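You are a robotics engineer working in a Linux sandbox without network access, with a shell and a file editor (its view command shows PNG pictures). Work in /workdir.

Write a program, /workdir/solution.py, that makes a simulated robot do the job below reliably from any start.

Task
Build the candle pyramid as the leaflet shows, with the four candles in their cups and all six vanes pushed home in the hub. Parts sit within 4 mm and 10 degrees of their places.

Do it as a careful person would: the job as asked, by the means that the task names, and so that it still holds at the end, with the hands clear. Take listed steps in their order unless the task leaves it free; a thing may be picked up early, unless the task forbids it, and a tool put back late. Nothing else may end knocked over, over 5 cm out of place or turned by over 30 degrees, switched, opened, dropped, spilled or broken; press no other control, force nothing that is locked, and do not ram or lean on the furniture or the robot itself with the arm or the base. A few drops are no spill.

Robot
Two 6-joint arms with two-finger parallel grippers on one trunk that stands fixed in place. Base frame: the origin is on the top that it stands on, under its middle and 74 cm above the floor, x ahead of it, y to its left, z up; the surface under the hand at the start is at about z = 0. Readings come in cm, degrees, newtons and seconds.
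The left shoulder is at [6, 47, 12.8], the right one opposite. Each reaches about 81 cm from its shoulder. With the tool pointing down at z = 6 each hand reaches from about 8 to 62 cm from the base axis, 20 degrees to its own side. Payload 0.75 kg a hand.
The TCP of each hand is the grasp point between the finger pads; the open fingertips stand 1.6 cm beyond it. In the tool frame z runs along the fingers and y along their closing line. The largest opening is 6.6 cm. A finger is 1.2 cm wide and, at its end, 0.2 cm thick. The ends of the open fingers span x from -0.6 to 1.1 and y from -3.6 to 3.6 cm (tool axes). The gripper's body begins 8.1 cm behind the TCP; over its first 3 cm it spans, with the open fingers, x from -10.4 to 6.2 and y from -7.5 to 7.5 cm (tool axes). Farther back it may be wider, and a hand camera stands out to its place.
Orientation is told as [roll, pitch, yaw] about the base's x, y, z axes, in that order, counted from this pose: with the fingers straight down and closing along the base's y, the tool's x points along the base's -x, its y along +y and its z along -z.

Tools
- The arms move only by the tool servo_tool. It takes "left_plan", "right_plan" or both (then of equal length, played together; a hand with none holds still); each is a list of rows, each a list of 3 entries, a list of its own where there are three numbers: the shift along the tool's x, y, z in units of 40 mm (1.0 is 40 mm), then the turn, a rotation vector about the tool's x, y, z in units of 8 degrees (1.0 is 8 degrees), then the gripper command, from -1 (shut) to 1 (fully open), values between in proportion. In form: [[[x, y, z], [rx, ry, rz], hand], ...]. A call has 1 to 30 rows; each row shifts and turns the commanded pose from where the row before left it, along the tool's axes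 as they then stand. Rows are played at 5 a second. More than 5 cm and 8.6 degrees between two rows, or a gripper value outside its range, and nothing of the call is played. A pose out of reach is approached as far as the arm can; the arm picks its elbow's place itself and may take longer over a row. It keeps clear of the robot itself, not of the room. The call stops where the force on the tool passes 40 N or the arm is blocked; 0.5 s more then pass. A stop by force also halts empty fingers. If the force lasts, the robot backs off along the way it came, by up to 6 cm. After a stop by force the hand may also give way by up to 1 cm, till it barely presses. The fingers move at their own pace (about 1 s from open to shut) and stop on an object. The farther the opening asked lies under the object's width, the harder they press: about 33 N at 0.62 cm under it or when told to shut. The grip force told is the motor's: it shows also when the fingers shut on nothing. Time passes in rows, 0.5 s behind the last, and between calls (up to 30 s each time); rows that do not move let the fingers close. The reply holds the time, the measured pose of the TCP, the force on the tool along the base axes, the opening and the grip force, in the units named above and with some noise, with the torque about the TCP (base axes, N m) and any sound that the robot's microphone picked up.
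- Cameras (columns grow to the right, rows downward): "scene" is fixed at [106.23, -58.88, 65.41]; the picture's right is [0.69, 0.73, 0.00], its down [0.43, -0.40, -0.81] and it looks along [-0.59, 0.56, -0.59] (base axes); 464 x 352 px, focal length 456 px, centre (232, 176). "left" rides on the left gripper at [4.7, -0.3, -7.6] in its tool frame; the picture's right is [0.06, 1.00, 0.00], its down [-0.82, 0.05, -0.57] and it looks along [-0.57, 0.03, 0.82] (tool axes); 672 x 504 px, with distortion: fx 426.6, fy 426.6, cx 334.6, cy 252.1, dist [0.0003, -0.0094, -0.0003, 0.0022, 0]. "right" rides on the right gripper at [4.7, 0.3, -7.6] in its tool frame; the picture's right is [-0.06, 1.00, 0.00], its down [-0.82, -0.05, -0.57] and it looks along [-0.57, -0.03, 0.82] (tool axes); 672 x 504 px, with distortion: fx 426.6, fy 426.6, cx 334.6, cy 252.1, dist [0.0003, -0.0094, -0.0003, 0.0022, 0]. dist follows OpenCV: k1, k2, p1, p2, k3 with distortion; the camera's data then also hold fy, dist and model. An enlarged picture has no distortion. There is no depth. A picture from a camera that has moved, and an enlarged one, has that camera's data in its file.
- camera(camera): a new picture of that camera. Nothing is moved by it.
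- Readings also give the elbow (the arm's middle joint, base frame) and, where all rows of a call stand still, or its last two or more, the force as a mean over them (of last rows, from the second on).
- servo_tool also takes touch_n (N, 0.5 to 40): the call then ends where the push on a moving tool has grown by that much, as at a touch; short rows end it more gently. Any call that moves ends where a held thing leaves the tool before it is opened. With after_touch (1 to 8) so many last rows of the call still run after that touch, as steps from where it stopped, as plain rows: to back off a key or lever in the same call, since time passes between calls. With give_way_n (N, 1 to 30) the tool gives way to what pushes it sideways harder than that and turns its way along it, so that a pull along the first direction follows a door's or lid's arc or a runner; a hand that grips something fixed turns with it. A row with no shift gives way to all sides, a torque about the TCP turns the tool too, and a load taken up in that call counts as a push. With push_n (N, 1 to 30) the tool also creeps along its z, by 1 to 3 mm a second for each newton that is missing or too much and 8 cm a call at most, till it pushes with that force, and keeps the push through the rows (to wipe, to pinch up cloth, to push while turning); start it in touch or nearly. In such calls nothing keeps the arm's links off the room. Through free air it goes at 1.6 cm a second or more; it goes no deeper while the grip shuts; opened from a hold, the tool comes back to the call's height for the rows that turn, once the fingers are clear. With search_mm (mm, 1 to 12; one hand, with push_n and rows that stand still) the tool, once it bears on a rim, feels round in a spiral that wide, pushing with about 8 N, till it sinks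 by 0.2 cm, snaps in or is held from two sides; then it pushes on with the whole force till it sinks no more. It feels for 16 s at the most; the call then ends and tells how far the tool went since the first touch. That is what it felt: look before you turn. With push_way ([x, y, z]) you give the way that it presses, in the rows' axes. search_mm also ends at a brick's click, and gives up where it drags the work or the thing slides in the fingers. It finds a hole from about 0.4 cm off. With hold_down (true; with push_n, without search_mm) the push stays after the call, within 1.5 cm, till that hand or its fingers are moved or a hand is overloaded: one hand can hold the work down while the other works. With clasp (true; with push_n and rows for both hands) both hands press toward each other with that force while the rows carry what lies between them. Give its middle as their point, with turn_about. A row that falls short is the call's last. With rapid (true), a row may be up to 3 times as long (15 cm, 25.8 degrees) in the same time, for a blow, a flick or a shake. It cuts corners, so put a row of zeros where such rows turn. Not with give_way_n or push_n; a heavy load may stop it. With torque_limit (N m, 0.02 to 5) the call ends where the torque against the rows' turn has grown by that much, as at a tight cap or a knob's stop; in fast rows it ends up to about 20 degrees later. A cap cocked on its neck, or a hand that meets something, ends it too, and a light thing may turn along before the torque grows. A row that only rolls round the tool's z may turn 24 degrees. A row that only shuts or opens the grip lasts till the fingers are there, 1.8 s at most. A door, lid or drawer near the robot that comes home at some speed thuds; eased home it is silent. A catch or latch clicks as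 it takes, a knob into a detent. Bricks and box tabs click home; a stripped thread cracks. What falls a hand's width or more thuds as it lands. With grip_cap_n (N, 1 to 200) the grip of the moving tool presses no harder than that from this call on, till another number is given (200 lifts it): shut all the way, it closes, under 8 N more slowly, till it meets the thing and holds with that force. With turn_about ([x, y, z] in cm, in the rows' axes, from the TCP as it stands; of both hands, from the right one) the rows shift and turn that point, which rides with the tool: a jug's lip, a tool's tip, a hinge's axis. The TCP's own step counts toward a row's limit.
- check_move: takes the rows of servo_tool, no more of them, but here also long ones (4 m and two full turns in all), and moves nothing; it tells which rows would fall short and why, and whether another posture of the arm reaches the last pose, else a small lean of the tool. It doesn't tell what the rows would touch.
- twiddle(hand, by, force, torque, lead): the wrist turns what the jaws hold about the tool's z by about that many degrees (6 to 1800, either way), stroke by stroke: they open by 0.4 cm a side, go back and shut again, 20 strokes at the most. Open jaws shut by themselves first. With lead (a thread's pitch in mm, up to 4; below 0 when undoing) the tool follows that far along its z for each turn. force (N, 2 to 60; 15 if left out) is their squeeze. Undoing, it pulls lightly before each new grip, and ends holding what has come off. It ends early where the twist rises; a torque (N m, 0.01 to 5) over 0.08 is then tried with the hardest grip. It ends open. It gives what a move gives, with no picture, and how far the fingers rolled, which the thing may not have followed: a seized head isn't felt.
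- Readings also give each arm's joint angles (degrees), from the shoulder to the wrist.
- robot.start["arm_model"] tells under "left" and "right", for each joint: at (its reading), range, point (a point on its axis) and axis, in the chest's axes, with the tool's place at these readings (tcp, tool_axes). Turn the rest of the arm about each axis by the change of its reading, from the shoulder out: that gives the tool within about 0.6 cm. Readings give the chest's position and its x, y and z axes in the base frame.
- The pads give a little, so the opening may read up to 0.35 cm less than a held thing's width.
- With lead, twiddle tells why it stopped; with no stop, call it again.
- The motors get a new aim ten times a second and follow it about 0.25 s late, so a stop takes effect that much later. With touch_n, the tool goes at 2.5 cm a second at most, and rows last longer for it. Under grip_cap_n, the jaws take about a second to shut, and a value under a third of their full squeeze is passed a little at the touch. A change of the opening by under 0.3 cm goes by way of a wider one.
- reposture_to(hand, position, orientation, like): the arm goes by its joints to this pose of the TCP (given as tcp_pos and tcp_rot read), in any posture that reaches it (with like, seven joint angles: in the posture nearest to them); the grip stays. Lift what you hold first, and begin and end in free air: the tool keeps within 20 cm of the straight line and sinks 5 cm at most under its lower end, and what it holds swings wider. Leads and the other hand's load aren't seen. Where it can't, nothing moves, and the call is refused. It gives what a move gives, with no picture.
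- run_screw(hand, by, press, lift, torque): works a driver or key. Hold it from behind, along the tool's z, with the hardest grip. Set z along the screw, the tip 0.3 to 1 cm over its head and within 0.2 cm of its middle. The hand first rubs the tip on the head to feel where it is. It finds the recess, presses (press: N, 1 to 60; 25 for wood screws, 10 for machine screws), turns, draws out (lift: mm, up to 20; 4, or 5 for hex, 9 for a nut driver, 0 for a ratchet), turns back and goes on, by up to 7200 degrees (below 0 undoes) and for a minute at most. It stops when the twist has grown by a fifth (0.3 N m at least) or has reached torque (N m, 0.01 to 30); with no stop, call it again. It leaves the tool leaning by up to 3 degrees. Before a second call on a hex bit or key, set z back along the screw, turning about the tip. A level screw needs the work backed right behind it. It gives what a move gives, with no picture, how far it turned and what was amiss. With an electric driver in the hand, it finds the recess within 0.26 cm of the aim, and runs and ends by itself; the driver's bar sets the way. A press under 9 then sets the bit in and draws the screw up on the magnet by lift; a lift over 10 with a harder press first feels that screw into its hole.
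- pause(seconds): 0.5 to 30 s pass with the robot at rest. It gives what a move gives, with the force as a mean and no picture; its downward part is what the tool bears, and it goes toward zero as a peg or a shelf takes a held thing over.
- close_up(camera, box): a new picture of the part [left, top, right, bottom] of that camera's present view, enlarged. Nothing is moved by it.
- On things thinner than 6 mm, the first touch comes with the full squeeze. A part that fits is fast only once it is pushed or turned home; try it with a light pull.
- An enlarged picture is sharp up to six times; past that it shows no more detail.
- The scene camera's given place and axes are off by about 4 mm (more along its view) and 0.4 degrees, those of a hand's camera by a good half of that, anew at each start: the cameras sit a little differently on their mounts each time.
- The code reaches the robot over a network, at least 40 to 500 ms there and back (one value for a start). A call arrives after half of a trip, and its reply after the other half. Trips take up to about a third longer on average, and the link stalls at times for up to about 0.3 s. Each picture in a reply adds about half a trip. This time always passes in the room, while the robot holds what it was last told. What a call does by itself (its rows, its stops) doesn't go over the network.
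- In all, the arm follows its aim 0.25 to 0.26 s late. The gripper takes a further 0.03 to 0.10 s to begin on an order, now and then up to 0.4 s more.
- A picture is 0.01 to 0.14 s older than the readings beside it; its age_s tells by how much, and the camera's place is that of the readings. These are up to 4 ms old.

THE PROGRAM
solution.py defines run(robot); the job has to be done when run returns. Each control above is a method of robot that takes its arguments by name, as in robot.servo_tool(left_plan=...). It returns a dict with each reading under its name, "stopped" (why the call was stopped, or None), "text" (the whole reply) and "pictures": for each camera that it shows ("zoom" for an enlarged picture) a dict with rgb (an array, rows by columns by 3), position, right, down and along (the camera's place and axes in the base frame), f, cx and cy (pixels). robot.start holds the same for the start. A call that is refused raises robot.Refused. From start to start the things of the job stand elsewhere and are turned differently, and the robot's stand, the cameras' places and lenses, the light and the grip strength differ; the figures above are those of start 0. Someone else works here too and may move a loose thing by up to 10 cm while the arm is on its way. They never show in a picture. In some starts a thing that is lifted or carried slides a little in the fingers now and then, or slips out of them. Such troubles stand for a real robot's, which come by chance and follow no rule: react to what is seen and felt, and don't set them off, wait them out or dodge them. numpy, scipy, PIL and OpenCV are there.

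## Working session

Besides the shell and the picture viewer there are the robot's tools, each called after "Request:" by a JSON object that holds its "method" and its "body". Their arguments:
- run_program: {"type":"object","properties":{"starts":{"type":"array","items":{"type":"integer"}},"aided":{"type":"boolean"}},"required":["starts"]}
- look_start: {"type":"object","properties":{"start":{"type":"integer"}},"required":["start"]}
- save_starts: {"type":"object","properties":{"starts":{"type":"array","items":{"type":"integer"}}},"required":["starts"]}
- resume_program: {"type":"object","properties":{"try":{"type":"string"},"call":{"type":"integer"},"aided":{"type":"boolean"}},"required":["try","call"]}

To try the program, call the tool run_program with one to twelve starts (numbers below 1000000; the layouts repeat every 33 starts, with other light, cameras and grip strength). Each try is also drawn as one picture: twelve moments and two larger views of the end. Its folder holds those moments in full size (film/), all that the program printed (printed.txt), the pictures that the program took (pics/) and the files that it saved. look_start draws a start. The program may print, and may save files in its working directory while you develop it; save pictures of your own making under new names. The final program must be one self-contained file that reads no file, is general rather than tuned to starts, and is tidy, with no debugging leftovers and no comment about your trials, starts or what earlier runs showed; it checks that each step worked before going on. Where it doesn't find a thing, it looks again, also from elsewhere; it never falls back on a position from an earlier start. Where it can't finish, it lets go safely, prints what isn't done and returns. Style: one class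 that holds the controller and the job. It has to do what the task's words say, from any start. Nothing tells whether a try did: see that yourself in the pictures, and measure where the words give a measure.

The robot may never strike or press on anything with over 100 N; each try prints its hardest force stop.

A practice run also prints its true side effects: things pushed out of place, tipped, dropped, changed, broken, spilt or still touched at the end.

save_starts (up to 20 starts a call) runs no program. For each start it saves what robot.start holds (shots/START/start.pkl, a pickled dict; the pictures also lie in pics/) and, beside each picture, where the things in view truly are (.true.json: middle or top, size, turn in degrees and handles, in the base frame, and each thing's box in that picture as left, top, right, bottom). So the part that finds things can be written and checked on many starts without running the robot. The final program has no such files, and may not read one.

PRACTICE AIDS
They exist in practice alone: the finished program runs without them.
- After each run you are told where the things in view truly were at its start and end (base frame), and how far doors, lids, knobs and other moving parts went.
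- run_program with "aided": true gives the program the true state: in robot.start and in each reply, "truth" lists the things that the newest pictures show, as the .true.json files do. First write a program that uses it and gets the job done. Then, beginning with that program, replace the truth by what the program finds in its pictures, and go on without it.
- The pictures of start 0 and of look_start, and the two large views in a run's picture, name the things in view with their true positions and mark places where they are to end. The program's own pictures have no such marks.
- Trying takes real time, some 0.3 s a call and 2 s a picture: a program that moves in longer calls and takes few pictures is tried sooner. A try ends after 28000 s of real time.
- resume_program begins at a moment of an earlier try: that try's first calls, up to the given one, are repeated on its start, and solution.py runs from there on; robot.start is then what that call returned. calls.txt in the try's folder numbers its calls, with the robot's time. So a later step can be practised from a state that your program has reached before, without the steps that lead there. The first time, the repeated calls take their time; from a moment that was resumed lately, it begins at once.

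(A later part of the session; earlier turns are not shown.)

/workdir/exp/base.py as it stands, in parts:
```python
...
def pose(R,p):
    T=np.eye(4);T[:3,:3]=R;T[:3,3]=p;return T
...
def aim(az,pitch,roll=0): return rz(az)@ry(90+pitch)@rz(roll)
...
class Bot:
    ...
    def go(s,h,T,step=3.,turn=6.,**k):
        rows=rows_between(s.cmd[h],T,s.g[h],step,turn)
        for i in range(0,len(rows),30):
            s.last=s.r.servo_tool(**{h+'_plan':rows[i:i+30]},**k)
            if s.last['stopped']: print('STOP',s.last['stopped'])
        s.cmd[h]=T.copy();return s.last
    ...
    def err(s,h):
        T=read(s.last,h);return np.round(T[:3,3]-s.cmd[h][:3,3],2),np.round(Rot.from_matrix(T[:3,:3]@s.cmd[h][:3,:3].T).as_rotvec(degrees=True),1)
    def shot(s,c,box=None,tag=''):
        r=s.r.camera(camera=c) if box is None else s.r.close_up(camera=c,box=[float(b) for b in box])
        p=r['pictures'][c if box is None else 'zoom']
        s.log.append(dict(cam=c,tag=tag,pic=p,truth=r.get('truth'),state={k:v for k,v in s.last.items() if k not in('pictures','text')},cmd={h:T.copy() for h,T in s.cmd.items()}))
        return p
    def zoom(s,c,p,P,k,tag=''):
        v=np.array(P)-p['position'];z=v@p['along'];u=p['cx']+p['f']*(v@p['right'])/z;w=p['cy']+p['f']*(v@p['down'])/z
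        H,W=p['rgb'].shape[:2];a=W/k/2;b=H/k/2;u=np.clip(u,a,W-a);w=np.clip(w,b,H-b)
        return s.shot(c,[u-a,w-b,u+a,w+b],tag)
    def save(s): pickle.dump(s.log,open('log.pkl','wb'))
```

```bash
cd /workdir; cut -c1-200 runs/005_start0/printed.txt | head -72; ls runs/005_start0; cat > mont.py <<'E'
import sys
from PIL import Image
def mont(files,out='m.png',cols=3,scale=1):
    ims=[Image.open(f) if isinstance(f,str) else Image.fromarray(f) for f in files]
    if scale!=1: ims=[i.resize((int(i.width*scale),int(i.height*scale)),Image.LANCZOS) for i in ims]
    w=max(i.width for i in ims);h=max(i.height for i in ims);cols=min(cols,len(ims))
    W=Image.new('RGB',(w*cols,h*((len(ims)+cols-1)//cols)))
    for k,i in enumerate(ims): W.paste(i,((k%cols)*w,(k//cols)*h))
    W.save(out)
if __name__=='__main__': mont(sys.argv[3:],cols=int(sys.argv[1]),scale=float(sys.argv[2]))
E
python3 mont.py 2 1.3 $(ls runs/005_start0/pics/*.png | grep -v 000_)
```

```text
/workdir/runs/005_start0 ['.link', 'solution.py', 'printed.txt', 'pics'] 2
(array([ 0.38,  0.1 , -0.24]), array([-0.7,  0.1,  0.3]))
(array([-0.21,  0.08,  0.07]), array([-0.4,  0.5,  0.2])) t: 5.8
left_tcp_pos: [38.32, 35.16, 27.72]
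left_tcp_rot: [-0.7, 0.0, -19.7]
left_contact_force: [5.5, -1.8, 1.7]
left_moment: [-0.05, -0.15, -0.01]
left_finger_gap: 6.59
left_finger_force: 0.0
left_joint angles: [19.7, -2.2, 0.0, 83.2, 0.7, 99.0, 0.1]
left_elbow: [10.82, 45.25, 42.77]
right_tcp_pos: [47.79, -5.92, 16.07]
right_tcp_rot: [0.1, -49.4, 45.1]
right_contact_force: [-2.8, -2.3, 0.5]
right_moment: [-0.16, 0.07, 0.01]
right_finger_gap: 6.6
right_finger_force: 0.1
right_joint angles: [44.3, 18.7, 0.0, 91.3, 1.8, 20.7, -2.2]
right_elbow: [17.03, -36.14, 39.09]
right joints allow a turn about the tool's z of: [180.0, -170.0]
chest position: [-0.01, -0.0, 12.79]
chest axes: [[1.0, 0.0, 0.0], [0.0, 1.0, 0.0], [0.0, 0.0, 1.0]]
(array([-0.12,  0.15,  0.03]), array([-0.1,  0.1,  0.4]))
(array([-0.06,  0.07, -0.02]), array([ 0.1,  0.3, -0.1]))
0 0.05 [47.91, -5.93, 15.95] [0.1, -49.8, 45.1] [-0.14  0.07 -0.05] [-1.8, -2.1, 0.8] 16.2
0 0.05 [47.9, -5.92, 15.95] [0.0, -49.7, 45.2] [-0.2   0.08 -0.05] [-5.0, -4.4, -0.2] 17.2
0 0.05 [47.91, -5.91, 15.95] [0.0, -49.7, 45.2] [-0.24  0.09 -0.05] [-4.2, -3.1, 0.1] 18.1
0 0.05 [47.9, -5.89, 15.95] [0.0, -49.8, 45.3] [-0.3   0.11 -0.05] [-4.3, -3.2, -0.7] 19.1
0 0.05 [47.98, -5.93, 15.86] [0.0, -49.6, 45.3] [-0.27  0.07 -0.14] [-6.9, -5.1, -1.5] 20.0
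0 0.05 [47.99, -5.93, 15.87] [0.0, -49.6, 45.3] [-0.31  0.07 -0.13] [-6.7, -5.2, -0.5] 20.9
0 0.05 [48.01, -5.92, 15.88] [0.0, -49.7, 45.3] [-0.34  0.08 -0.12] [-4.6, -5.3, -0.9] 21.9
0 0.05 [48.07, -5.95, 15.81] [0.1, -49.6, 45.3] [-0.33  0.05 -0.19] [-7.0, -5.2, -0.7] 22.8
0 -0.05 [48.13, -5.98, 15.81] [0.1, -49.6, 45.2] [-0.22  0.02 -0.19] [-4.2, -2.6, -0.7] 23.8
0 -0.05 [48.14, -5.98, 15.82] [0.1, -49.6, 45.2] [-0.16  0.02 -0.18] [-2.8, -2.9, -0.3] 24.7
0 -0.05 [48.15, -5.98, 15.82] [0.1, -49.6, 45.2] [-0.1   0.02 -0.18] [-3.1, -4.2, -0.2] 25.6
0 -0.05 [48.16, -5.98, 15.82] [0.1, -49.6, 45.2] [-0.04  0.02 -0.18] [-0.4, 0.0, 0.0] 26.6
0 -0.05 [48.17, -6.0, 15.81] [0.1, -49.6, 45.1] [ 0.02  0.   -0.19] [0.3, -0.6, 0.4] 27.5
0 -0.05 [48.19, -6.03, 15.8] [0.1, -49.6, 45.1] [ 0.09 -0.03 -0.2 ] [2.7, 2.2, -0.5] 28.5
0 -0.05 [48.18, -6.03, 15.79] [0.0, -49.6, 45.1] [ 0.13 -0.03 -0.21] [2.3, 1.3, 0.1] 29.4
0 -0.05 [48.16, -6.02, 15.78] [0.1, -49.5, 45.0] [ 0.16 -0.02 -0.22] [4.0, 3.5, 0.9] 30.4
0 0.2 [48.13, -6.02, 15.76] [0.0, -49.5, 45.2] [-0.07 -0.02 -0.24] [-1.9, -0.9, -0.7] 31.4
0 0.2 [48.13, -5.97, 15.83] [0.0, -49.5, 45.2] [-0.27  0.03 -0.17] [-6.1, -4.2, -1.6] 32.3
0 0.2 [48.28, -5.93, 15.98] [0.1, -49.6, 45.2] [-0.32  0.07 -0.02] [-6.2, -4.3, -1.3] 33.2
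0 0.2 [48.51, -5.96, 16.0] [0.1, -49.6, 45.2] [-0.29  0.04  0.  ] [-6.6, -6.6, -0.7] 34.2
0 -0.2 [48.55, -5.98, 16.0] [0.2, -49.6, 45.0] [-0.05  0.02  0.  ] [-0.2, -0.6, 1.9] 35.1
0 -0.2 [48.56, -5.97, 16.0] [0.2, -49.7, 44.9] [0.16 0.03 0.  ] [3.5, 1.2, 2.9] 36.0
0 -0.2 [48.32, -5.95, 15.67] [0.1, -49.3, 45.0] [ 0.12  0.05 -0.33] [4.4, 3.0, 0.6] 37.0
0 -0.2 [48.15, -5.95, 15.46] [0.1, -49.2, 45.0] [ 0.15  0.05 -0.54] [5.6, 5.0, 0.8] 37.9
1 0.05 [48.13, -5.96, 15.44] [0.1, -49.2, 45.0] [ 0.13 -0.01 -0.56] [4.7, 4.4, 0.8] 38.8
1 0.05 [48.12, -5.95, 15.44] [0.1, -49.2, 44.9] [ 0.12 -0.05 -0.56] [3.9, 4.4, 1.0] 39.8
1 0.05 [48.1, -5.95, 15.44] [0.1, -49.2, 44.9] [ 0.1  -0.1  -0.56] [1.3, 0.8, 1.0] 40.7
1 0.05 [48.0, -5.84, 15.46] [0.1, -49.2, 44.9] [ 0.   -0.04 -0.54] [2.0, 1.1, -0.1] 41.7
1 0.05 [47.99, -5.84, 15.46] [0.1, -49.2, 44.9] [-0.01 -0.09 -0.54] [2.2, 0.9, -0.1] 42.6
1 0.05 [47.98, -5.83, 15.47] [0.1, -49.2, 44.9] [-0.02 -0.13 -0.53] [-0.8, -2.0, -1.2] 43.5
1 0.05 [47.99, -5.82, 15.49] [0.1, -49.2, 44.9] [-0.01 -0.17 -0.51] [-1.0, -0.9, 0.1] 44.5
1 0.05 [47.99, -5.81, 15.5] [0.1, -49.2, 44.9] [-0.01 -0.21 -0.5 ] [-1.3, -1.2, -0.4] 45.4
1 -0.05 [47.98, -5.8, 15.51] [0.1, -49.2, 44.9] [-0.02 -0.15 -0.49] [-0.8, -1.6, -0.5] 46.6
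1 -0.05 [48.01, -5.77, 15.49] [0.1, -49.3, 44.9] [ 0.01 -0.07 -0.51] [-0.9, -2.5, -1.4] 47.5
1 -0.05 [48.01, -5.76, 15.5] [0.1, -49.3, 44.9] [ 0.01 -0.01 -0.5 ] [0.1, 1.6, 0.7] 48.5
1 -0.05 [48.0, -5.76, 15.5] [0.1, -49.3, 44.9] [ 0.    0.04 -0.5 ] [0.7, 1.1, 0.4] 49.4
1 -0.05 [47.98, -5.74, 15.51] [0.1, -49.3, 45.1] [-0.02  0.11 -0.49] [0.3, 0.3, -0.4] 50.4
1 -0.05 [47.98, -5.74, 15.51] [0.1, -49.3, 45.0] [-0.02  0.16 -0.49] [3.6, 3.2, 0.7] 51.4
1 -0.05 [47.96, -5.73, 15.51] [0.1, -49.3, 45.2] [-0.04  0.22 -0.49] [2.6, 2.9, -0.7] 52.3
1 -0.05 [47.94, -5.74, 15.52] [0.0, -49.3, 45.3] [-0.06  0.26 -0.48] [4.6, 5.3, 0.3] 53.3
1 0.2 [47.97, -5.79, 15.5] [0.1, -49.3, 45.0] [-0.03  0.01 -0.5 ] [-0.3, 0.5, -0.2] 54.3
1 0.2 [47.98, -5.78, 15.54] [0.1, -49.3, 44.9] [-0.02 -0.18 -0.46] [-3.3, -4.6, -2.3] 55.2
1 0.2 [47.94, -5.61, 15.79] [0.1, -49.5, 45.0] [-0.06 -0.21 -0.21] [-4.9, -5.7, -2.0] 56.2
1 0.2 [47.9, -5.36, 16.02] [0.1, -49.6, 44.9] [-0.1  -0.16  0.02] [-5.3, -6.1, -0.7] 57.1
1 -0.2 [47.88, -5.32, 16.04] [0.0, -49.6, 45.2] [-0.12  0.08  0.04] [-1.3, -0.9, -0.9] 58.0
1 -0.2 [47.89, -5.33, 16.03] [0.0, -49.6, 45.3] [-0.11  0.27  0.03] [1.5, 1.7, 1.6] 59.0
1 -0.2 [47.96, -5.48, 15.91] [0.1, -49.6, 45.2] [-0.04  0.32 -0.09] [3.0, 3.2, 2.1] 59.9
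1 -0.2 [47.9, -5.69, 15.56] [0.1, -49.2, 45.2] [-0.1   0.31 -0.44] [4.6, 4.4, 0.8] 60.9
calls.txt
film
film.png
log.pkl
pics
printed.txt
solution.py
```

View /workdir/m.png

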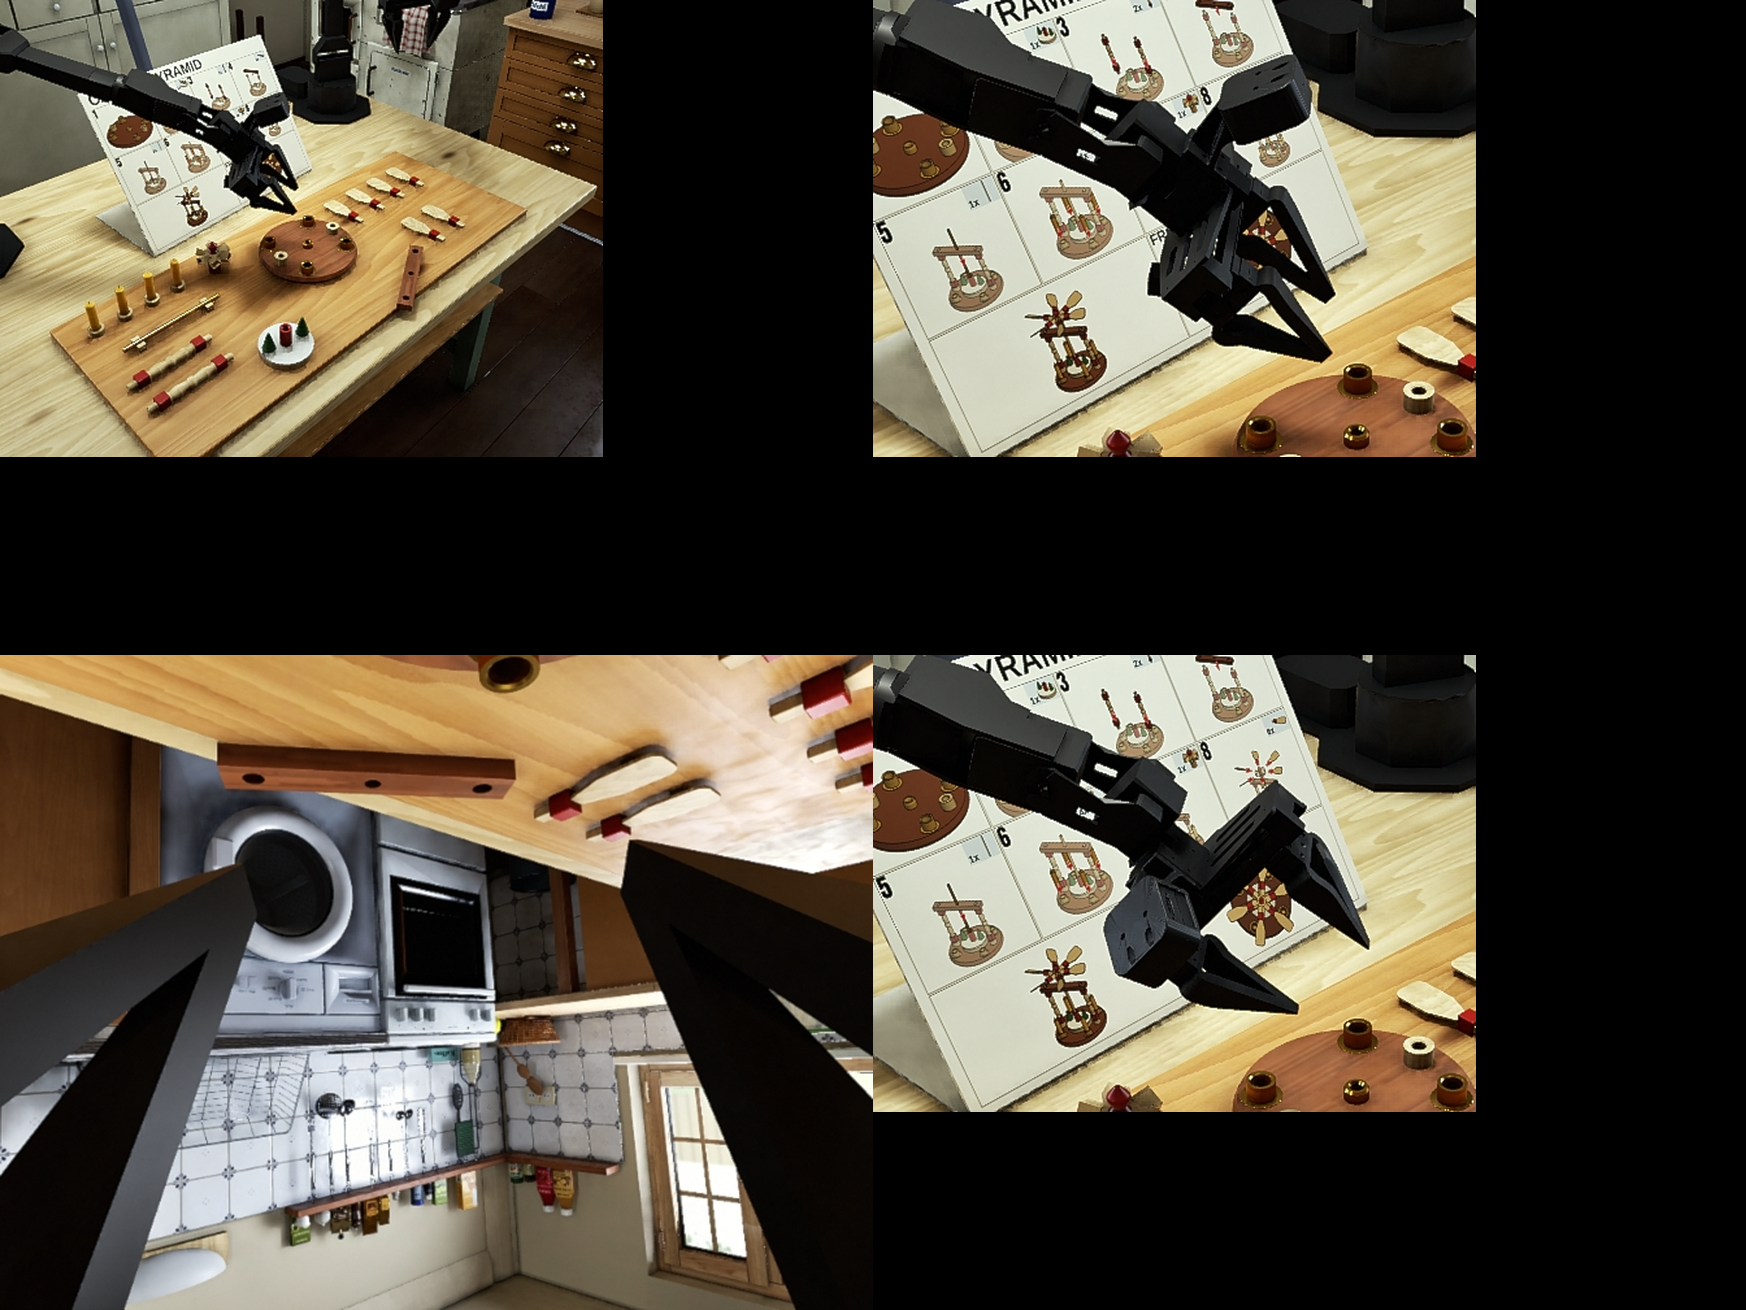

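```bash
cd /workdir; cat >> exp/base.py <<'E'
CAM={'left':np.array([4.7,-.3,-7.6]),'right':np.array([4.7,.3,-7.6])}
def look(P,az,pitch,dist,roll=0):
    R=aim(az,pitch,roll);d=R@np.array([-.45,0,.893])
    return pose(R,np.array(P)-d*dist-R@CAM['right'])
def truth(r):
    return r['truth']
E
cat > exp/e2.py <<'E'
def run(robot):
    b=Bot(robot);t0=time.time();print('wall',t0)
    T=robot.start['truth'];
    if isinstance(T,dict): T=T['things']
    get=lambda n:[np.array(t['centre']) for t in T if n in t['name']]
    for h in('left','right'):
        s=1 if h=='left' else -1
        b.go(h,b.cmd[h]+np.array([[0,0,0,0],[0,0,0,s*(38-abs(b.cmd[h][1,3]))],[0,0,0,30-b.cmd[h][2,3]],[0,0,0,0]]))
    t1=time.time();p=b.shot('scene');print('pic',time.time()-t1)
    for n,k in(('foot',4.5),('hub',9),('turntable',7),('yoke',5),('post',5),('shaft',4.5),('candle',8),('vane',7)):
        t1=time.time();b.zoom('scene',p,get(n if n!='vane' else 'pyramid vane')[0],k,n);print('zoom',time.time()-t1)
    def views(h,P,vs,k,tag):
        for az,pitch,dist in vs:
            X=look(P,az,pitch,dist)
            U=X.copy();U[2,3]=max(X[2,3],b.cmd[h][2,3]);b.go(h,U);b.go(h,X)
            t1=time.time();p=b.shot(h,tag=tag);print(tag,b.err(h),time.time()-t1)
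            if k: b.zoom(h,p,P,k,tag)
    views('right',get('post')[0],[(10,90,25),(10,55,24)],1.5,'post')
    views('right',get('hub')[0],[(40,100,24),(40,48,20)],2.8,'hub')
    views('right',get('turntable')[0],[(25,70,26),(25,45,22)],2.2,'turntable')
    views('right',get('foot')[0],[(45,80,28),(45,50,26)],1.3,'foot')
    b.go('right',pose(aim(10,90),[35,-38,30]))
    views('left',get('pyramid vane')[1],[(-30,110,22),(-40,55,20)],2,'vane')
    views('left',get('foot')[0],[(-45,70,28)],1.3,'foot')
    print(time.time()-t0,b.last['t'])
    b.save()
E
cat exp/base.py exp/e2.py > solution.py; python3 - <<'E'
from tr import truth
S={}
for i in range(33):
    for t in truth(i): S.setdefault(t['name'],set()).add(tuple(t['size']))
print(S)
E
```

```text
{'pyramid foot': {(17.3, 17.3, 3.0)}, 'tree turntable': {(8.0, 8.0, 4.8)}, 'turned post': {(1.6, 1.6, 13.7)}, 'pyramid yoke': {(15.6, 2.4, 1.2)}, 'brass shaft': {(0.8, 0.8, 17.0)}, 'small beeswax candle': {(1.4, 1.4, 5.8)}, 'vane hub': {(5.9, 5.9, 6.0)}, 'pyramid vane': {(3.0, 1.4, 9.0)}}
```

Request:
{"method": "run_program", "body": {"starts": [0,5,10], "aided": true}}

```text
start 0: the program ran to its end; ended at 57 s after 56 calls; force stops 0; side effects: none; picture: runs/006_start0/film.png
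truly, at the start (base frame, cm): pyramid foot middle [48.0, -2.0, 2.9], turned 90.0 degrees; tree turntable middle [62.0, -19.8, 3.8], turned 80.0 degrees; turned post middle [53.2, -33.5, 2.2], turned 29.0 degrees; turned post middle [58.2, -33.4, 2.2], turned 29.0 degrees; pyramid yoke middle [64.5, 5.7, 2.0], turned 121.0 degrees; brass shaft middle [47.2, -29.0, 2.6], turned -180.0 degrees; small beeswax candle middle [40.3, -38.1, 4.3], turned 90.0 degrees; small beeswax candle middle [40.2, -33.3, 4.3], turned 90.0 degrees; small beeswax candle middle [40.2, -28.5, 4.3], turned 90.0 degrees; small beeswax candle middle [40.2, -23.7, 4.3], turned 90.0 degrees; vane hub middle [40.6, -16.6, 4.4], turned 90.0 degrees; pyramid vane middle [44.1, 11.5, 2.1], turned 90.0 degrees; pyramid vane middle [44.1, 17.7, 2.1], turned 90.0 degrees; pyramid vane middle [44.0, 23.9, 2.1], turned 90.0 degrees; pyramid vane middle [44.0, 30.1, 2.1], turned 90.0 degrees; pyramid vane middle [58.1, 17.8, 2.1], turned 90.0 degrees
truly, at the end (base frame, cm): pyramid foot middle [48.0, -2.0, 2.9], turned 90.0 degrees; tree turntable middle [62.0, -19.8, 3.8], turned 80.0 degrees; turned post middle [53.2, -33.5, 2.2], turned 29.0 degrees; turned post middle [58.2, -33.4, 2.2], turned 29.0 degrees; pyramid yoke middle [64.5, 5.7, 2.0], turned 121.0 degrees; brass shaft middle [47.2, -29.0, 2.6], turned -180.0 degrees; small beeswax candle middle [40.3, -38.1, 4.3], turned 90.0 degrees; small beeswax candle middle [40.2, -33.3, 4.3], turned 90.0 degrees; small beeswax candle middle [40.2, -28.5, 4.3], turned 90.0 degrees; small beeswax candle middle [40.2, -23.7, 4.3], turned 90.0 degrees; vane hub middle [40.6, -16.6, 4.4], turned 90.0 degrees; pyramid vane middle [44.1, 11.5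, 2.1], turned 90.0 degrees; pyramid vane middle [44.1, 17.7, 2.1], turned 90.0 degrees; pyramid vane middle [44.0, 23.9, 2.1], turned 90.0 degrees; pyramid vane middle [44.0, 30.1, 2.1], turned 90.0 degrees; pyramid vane middle [58.1, 17.8, 2.1], turned 90.0 degrees
wall 1797875795.9684515
pic 1.356153964996338
zoom 1.1883902549743652
zoom 1.0440728664398193
zoom 1.156470537185669
zoom 1.1555428504943848
zoom 0.9443314075469971
zoom 0.950446367263794
zoom 0.7615315914154053
zoom 0.8702490329742432
post (array([ 0.09,  0.  , -0.41]), array([ 0.4,  0.9, -0.1])) 2.2915427684783936
post (array([ 0.05, -0.01,  0.42]), array([ 0.7, -0.3, -0.2])) 3.096115827560425
hub (array([ 0.02, -0.14, -0.1 ]), array([ 0.2, -0.1, -0. ])) 1.6636991500854492
hub (array([0.29, 0.15, 0.54]), array([ 0.4, -0.5, -0.1])) 2.473716974258423
turntable (array([-0.32,  0.24, -0.14]), array([0.4, 0.4, 0.1])) 1.8849537372589111
turntable (array([0.19, 0.21, 0.57]), array([ 0.6, -0.2, -0.2])) 2.045313596725464
foot (array([-0.11, -0.01,  0.02]), array([ 0. , -0.3, -0. ])) 2.129337787628174
foot (array([0.25, 0.07, 0.73]), array([ 0.5, -0.2, -0.3])) 1.9499592781066895
vane (array([-1.33,  6.43,  0.53]), array([-2.5, -6.7, 10.2])) 1.7152137756347656
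vane (array([-1.29,  5.08, -0.28]), array([-2.4, -7.3, 10.4])) 2.370042085647583
foot (array([0.31, 6.08, 0.01]), array([-2. , -6.7, 10.4])) 2.488002300262451
98.07025337219238 56.5

start 5: the program ran to its end; ended at 53 s after 56 calls; force stops 0; side effects: none; picture: runs/006_start5/film.png
truly, at the start (base frame, cm): pyramid foot middle [49.0, 5.0, 2.9], turned 90.0 degrees; tree turntable middle [66.9, -13.7, 3.8], turned -178.0 degrees; turned post middle [54.0, -26.5, 2.2], turned 31.0 degrees; turned post middle [59.0, -26.5, 2.2], turned 31.0 degrees; pyramid yoke middle [69.6, 21.7, 1.5], turned 85.0 degrees; brass shaft middle [48.0, -22.0, 2.6], turned 180.0 degrees; small beeswax candle middle [41.0, -31.0, 4.3], turned 90.0 degrees; small beeswax candle middle [41.0, -26.2, 4.3], turned 90.0 degrees; small beeswax candle middle [41.0, -21.4, 4.3], turned 90.0 degrees; small beeswax candle middle [41.0, -16.6, 4.3], turned 90.0 degrees; vane hub middle [41.5, -9.5, 4.4], turned 90.0 degrees; pyramid vane middle [45.2, 18.5, 2.1], turned 90.0 degrees; pyramid vane middle [45.2, 24.7, 2.1], turned 90.0 degrees; pyramid vane middle [45.2, 30.9, 2.1], turned 90.0 degrees; pyramid vane middle [45.2, 37.1, 2.1], turned 90.0 degrees; pyramid vane middle [59.2, 24.7, 2.1], turned 90.0 degrees
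truly, at the end (base frame, cm): pyramid foot middle [49.0, 5.0, 2.9], turned 90.0 degrees; tree turntable middle [66.9, -13.7, 3.8], turned -178.0 degrees; turned post middle [54.0, -26.5, 2.2], turned 31.0 degrees; turned post middle [59.0, -26.5, 2.2], turned 31.0 degrees; pyramid yoke middle [69.6, 21.7, 1.5], turned 85.0 degrees; brass shaft middle [48.0, -22.0, 2.6], turned 180.0 degrees; small beeswax candle middle [41.0, -31.0, 4.3], turned 90.0 degrees; small beeswax candle middle [41.0, -26.2, 4.3], turned 90.0 degrees; small beeswax candle middle [41.0, -21.4, 4.3], turned 90.0 degrees; small beeswax candle middle [41.0, -16.6, 4.3], turned 90.0 degrees; vane hub middle [41.5, -9.5, 4.4], turned 90.0 degrees; pyramid vane middle [45.2, 18.5, 2.1], turned 90.0 degrees; pyramid vane middle [45.2, 24.7, 2.1], turned 90.0 degrees; pyramid vane middle [45.2, 30.9, 2.1], turned 90.0 degrees; pyramid vane middle [45.2, 37.1, 2.1], turned 90.0 degrees; pyramid vane middle [59.2, 24.7, 2.1], turned 90.0 degrees
wall 1797875795.8892636
pic 1.4326410293579102
zoom 1.138371229171753
zoom 0.9680278301239014
zoom 0.8734831809997559
zoom 0.696758508682251
zoom 0.8368935585021973
zoom 0.7832491397857666
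zoom 0.8401010036468506
zoom 0.8730101585388184
post (array([ 0.13, -0.09, -0.66]), array([ 0.1,  1.2, -0.3])) 2.11545467376709
post (array([0.17, 0.  , 0.47]), array([ 0.7, -0.2, -0.5])) 2.9010651111602783
hub (array([0.01, 0.01, 0.24]), array([ 0.1, -0.2, -0.2])) 1.7488150596618652
hub (array([0.21, 0.06, 0.58]), array([ 0.8, -0.3, -0.8])) 2.8864200115203857
turntable (array([-0.13,  0.12,  0.03]), array([0.2, 0.2, 0. ])) 1.888932228088379
turntable (array([ 0.09, -0.04,  0.61]), array([ 0.5, -0. , -0.2])) 1.9229111671447754
foot (array([0.01, 0.06, 0.17]), array([ 0.1, -0.1, -0.1])) 1.9650757312774658
foot (array([0.19, 0.1 , 0.78]), array([ 0.4, -0.1, -0.1])) 2.02356219291687
vane (array([-2. ,  3.1,  0.5]), array([-2.3, -5.6,  8.1])) 1.775719404220581
vane (array([-1.96,  1.93, -0.1 ]), array([-1.9, -6.1,  7.5])) 2.214050531387329
foot (array([-0.66,  3.03, -0.05]), array([-1.6, -5.4,  8.4])) 2.3557260036468506
92.29252457618713 52.9

start 10: the program ran to its end; ended at 65 s after 56 calls; force stops 0; side effects: none; picture: runs/006_start10/film.png
truly, at the start (base frame, cm): pyramid foot middle [49.2, 5.9, 2.9], turned 89.0 degrees; tree turntable middle [55.4, -11.5, 3.8], turned 141.0 degrees; turned post middle [53.6, -25.7, 2.2], turned 22.0 degrees; turned post middle [58.6, -25.8, 2.2], turned 22.0 degrees; pyramid yoke middle [65.9, 5.7, 2.0], turned 47.0 degrees; brass shaft middle [47.7, -21.1, 2.6], turned 179.0 degrees; small beeswax candle middle [40.5, -30.0, 4.3], turned 89.0 degrees; small beeswax candle middle [40.6, -25.2, 4.3], turned 89.0 degrees; small beeswax candle middle [40.7, -20.4, 4.3], turned 89.0 degrees; small beeswax candle middle [40.7, -15.6, 4.3], turned 89.0 degrees; vane hub middle [41.4, -8.5, 4.4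], turned 89.0 degrees; pyramid vane middle [45.6, 19.5, 2.1], turned 89.0 degrees; pyramid vane middle [45.7, 25.7, 2.1], turned 89.0 degrees; pyramid vane middle [45.8, 31.9, 2.1], turned 89.0 degrees; pyramid vane middle [46.0, 38.1, 2.1], turned 89.0 degrees; pyramid vane middle [59.7, 25.4, 2.1], turned 89.0 degrees
truly, at the end (base frame, cm): pyramid foot middle [49.2, 5.9, 2.9], turned 89.0 degrees; tree turntable middle [55.4, -11.5, 3.8], turned 141.0 degrees; turned post middle [53.6, -25.7, 2.2], turned 22.0 degrees; turned post middle [58.6, -25.8, 2.2], turned 22.0 degrees; pyramid yoke middle [65.9, 5.7, 2.0], turned 47.0 degrees; brass shaft middle [47.7, -21.1, 2.6], turned 179.0 degrees; small beeswax candle middle [40.5, -30.0, 4.3], turned 89.0 degrees; small beeswax candle middle [40.6, -25.2, 4.3], turned 89.0 degrees; small beeswax candle middle [40.7, -20.4, 4.3], turned 89.0 degrees; small beeswax candle middle [40.7, -15.6, 4.3], turned 89.0 degrees; vane hub middle [41.4, -8.5, 4.4], turned 89.0 degrees; pyramid vane middle [45.6, 19.5, 2.1], turned 89.0 degrees; pyramid vane middle [45.7, 25.7, 2.1], turned 89.0 degrees; pyramid vane middle [49.6, 29.9, 2.0], turned 86.0 degrees; pyramid vane middle [46.0, 38.1, 2.1], turned 89.0 degrees; pyramid vane middle [59.7, 25.4, 2.1], turned 89.0 degrees
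wall 1797875795.8921301
pic 1.739701509475708
zoom 1.1974220275878906
zoom 1.1437296867370605
zoom 1.4177350997924805
zoom 1.1963715553283691
zoom 1.3562302589416504
zoom 1.020951509475708
zoom 0.8420135974884033
zoom 0.8156833648681641
post (array([ 0.15, -0.08, -0.52]), array([-0.1,  0.9, -0.2])) 2.141789674758911
post (array([ 0.06, -0.07,  0.47]), array([ 1. , -0.3, -0.5])) 3.558253288269043
hub (array([ 0.2 , -0.02,  0.14]), array([ 0. , -0. , -0.1])) 1.9275352954864502
hub (array([0.38, 0.01, 0.56]), array([ 0.7, -0.4, -0.4])) 2.615116834640503
turntable (array([-0.08, -0.07,  0.05]), array([ 0.4, -0.2,  0.2])) 2.381357431411743
turntable (array([0.17, 0.09, 0.79]), array([ 0.8, -0.3, -0.7])) 2.2393345832824707
foot (array([ 0.09, -0.01,  0.09]), array([-0.1, -0.1, -0.1])) 2.1922271251678467
foot (array([0.13, 0.01, 0.68]), array([ 0.3, -0.2,  0.1])) 2.1441147327423096
vane (array([-1.79,  2.94,  0.49]), array([-2.1, -5.7,  8.1])) 1.9199206829071045
vane (array([-1.64,  1.76, -0.32]), array([-2. , -5.9,  7. ])) 2.9010753631591797
foot (array([-0.44,  2.92, -0.3 ]), array([-1.7, -5.7,  8. ])) 2.5075173377990723
106.96674418449402 63.8
```

```bash
cd /workdir; python3 - <<'E'
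import pickle
from mont import mont
L=pickle.load(open('runs/006_start0/log.pkl','rb'))
for i,l in enumerate(L): print(i,l['cam'],l['tag'],round(l['pic']['f']),end=' | ')
mont([L[i]['pic']['rgb'] for i in (10,12,14,16,18,20,22,24,26)],'m.png',3,1)
E
```

```text
0 scene  456 | 1 scene foot 2054 | 2 scene hub 4104 | 3 scene turntable 3194 | 4 scene yoke 2282 | 5 scene post 2282 | 6 scene shaft 2054 | 7 scene candle 3651 | 8 scene vane 3194 | 9 right post 427 | 10 right post 639 | 11 right post 427 | 12 right post 638 | 13 right hub 427 | 14 right hub 1194 | 15 right hub 427 | 16 right hub 1194 | 17 right turntable 427 | 18 right turntable 938 | 19 right turntable 427 | 20 right turntable 938 | 21 right foot 427 | 22 right foot 552 | 23 right foot 427 | 24 right foot 552 | 25 left vane 427 | 26 left vane 848 | 27 left vane 427 | 28 left vane 848 | 29 left foot 427 | 30 left foot 550 | 
```

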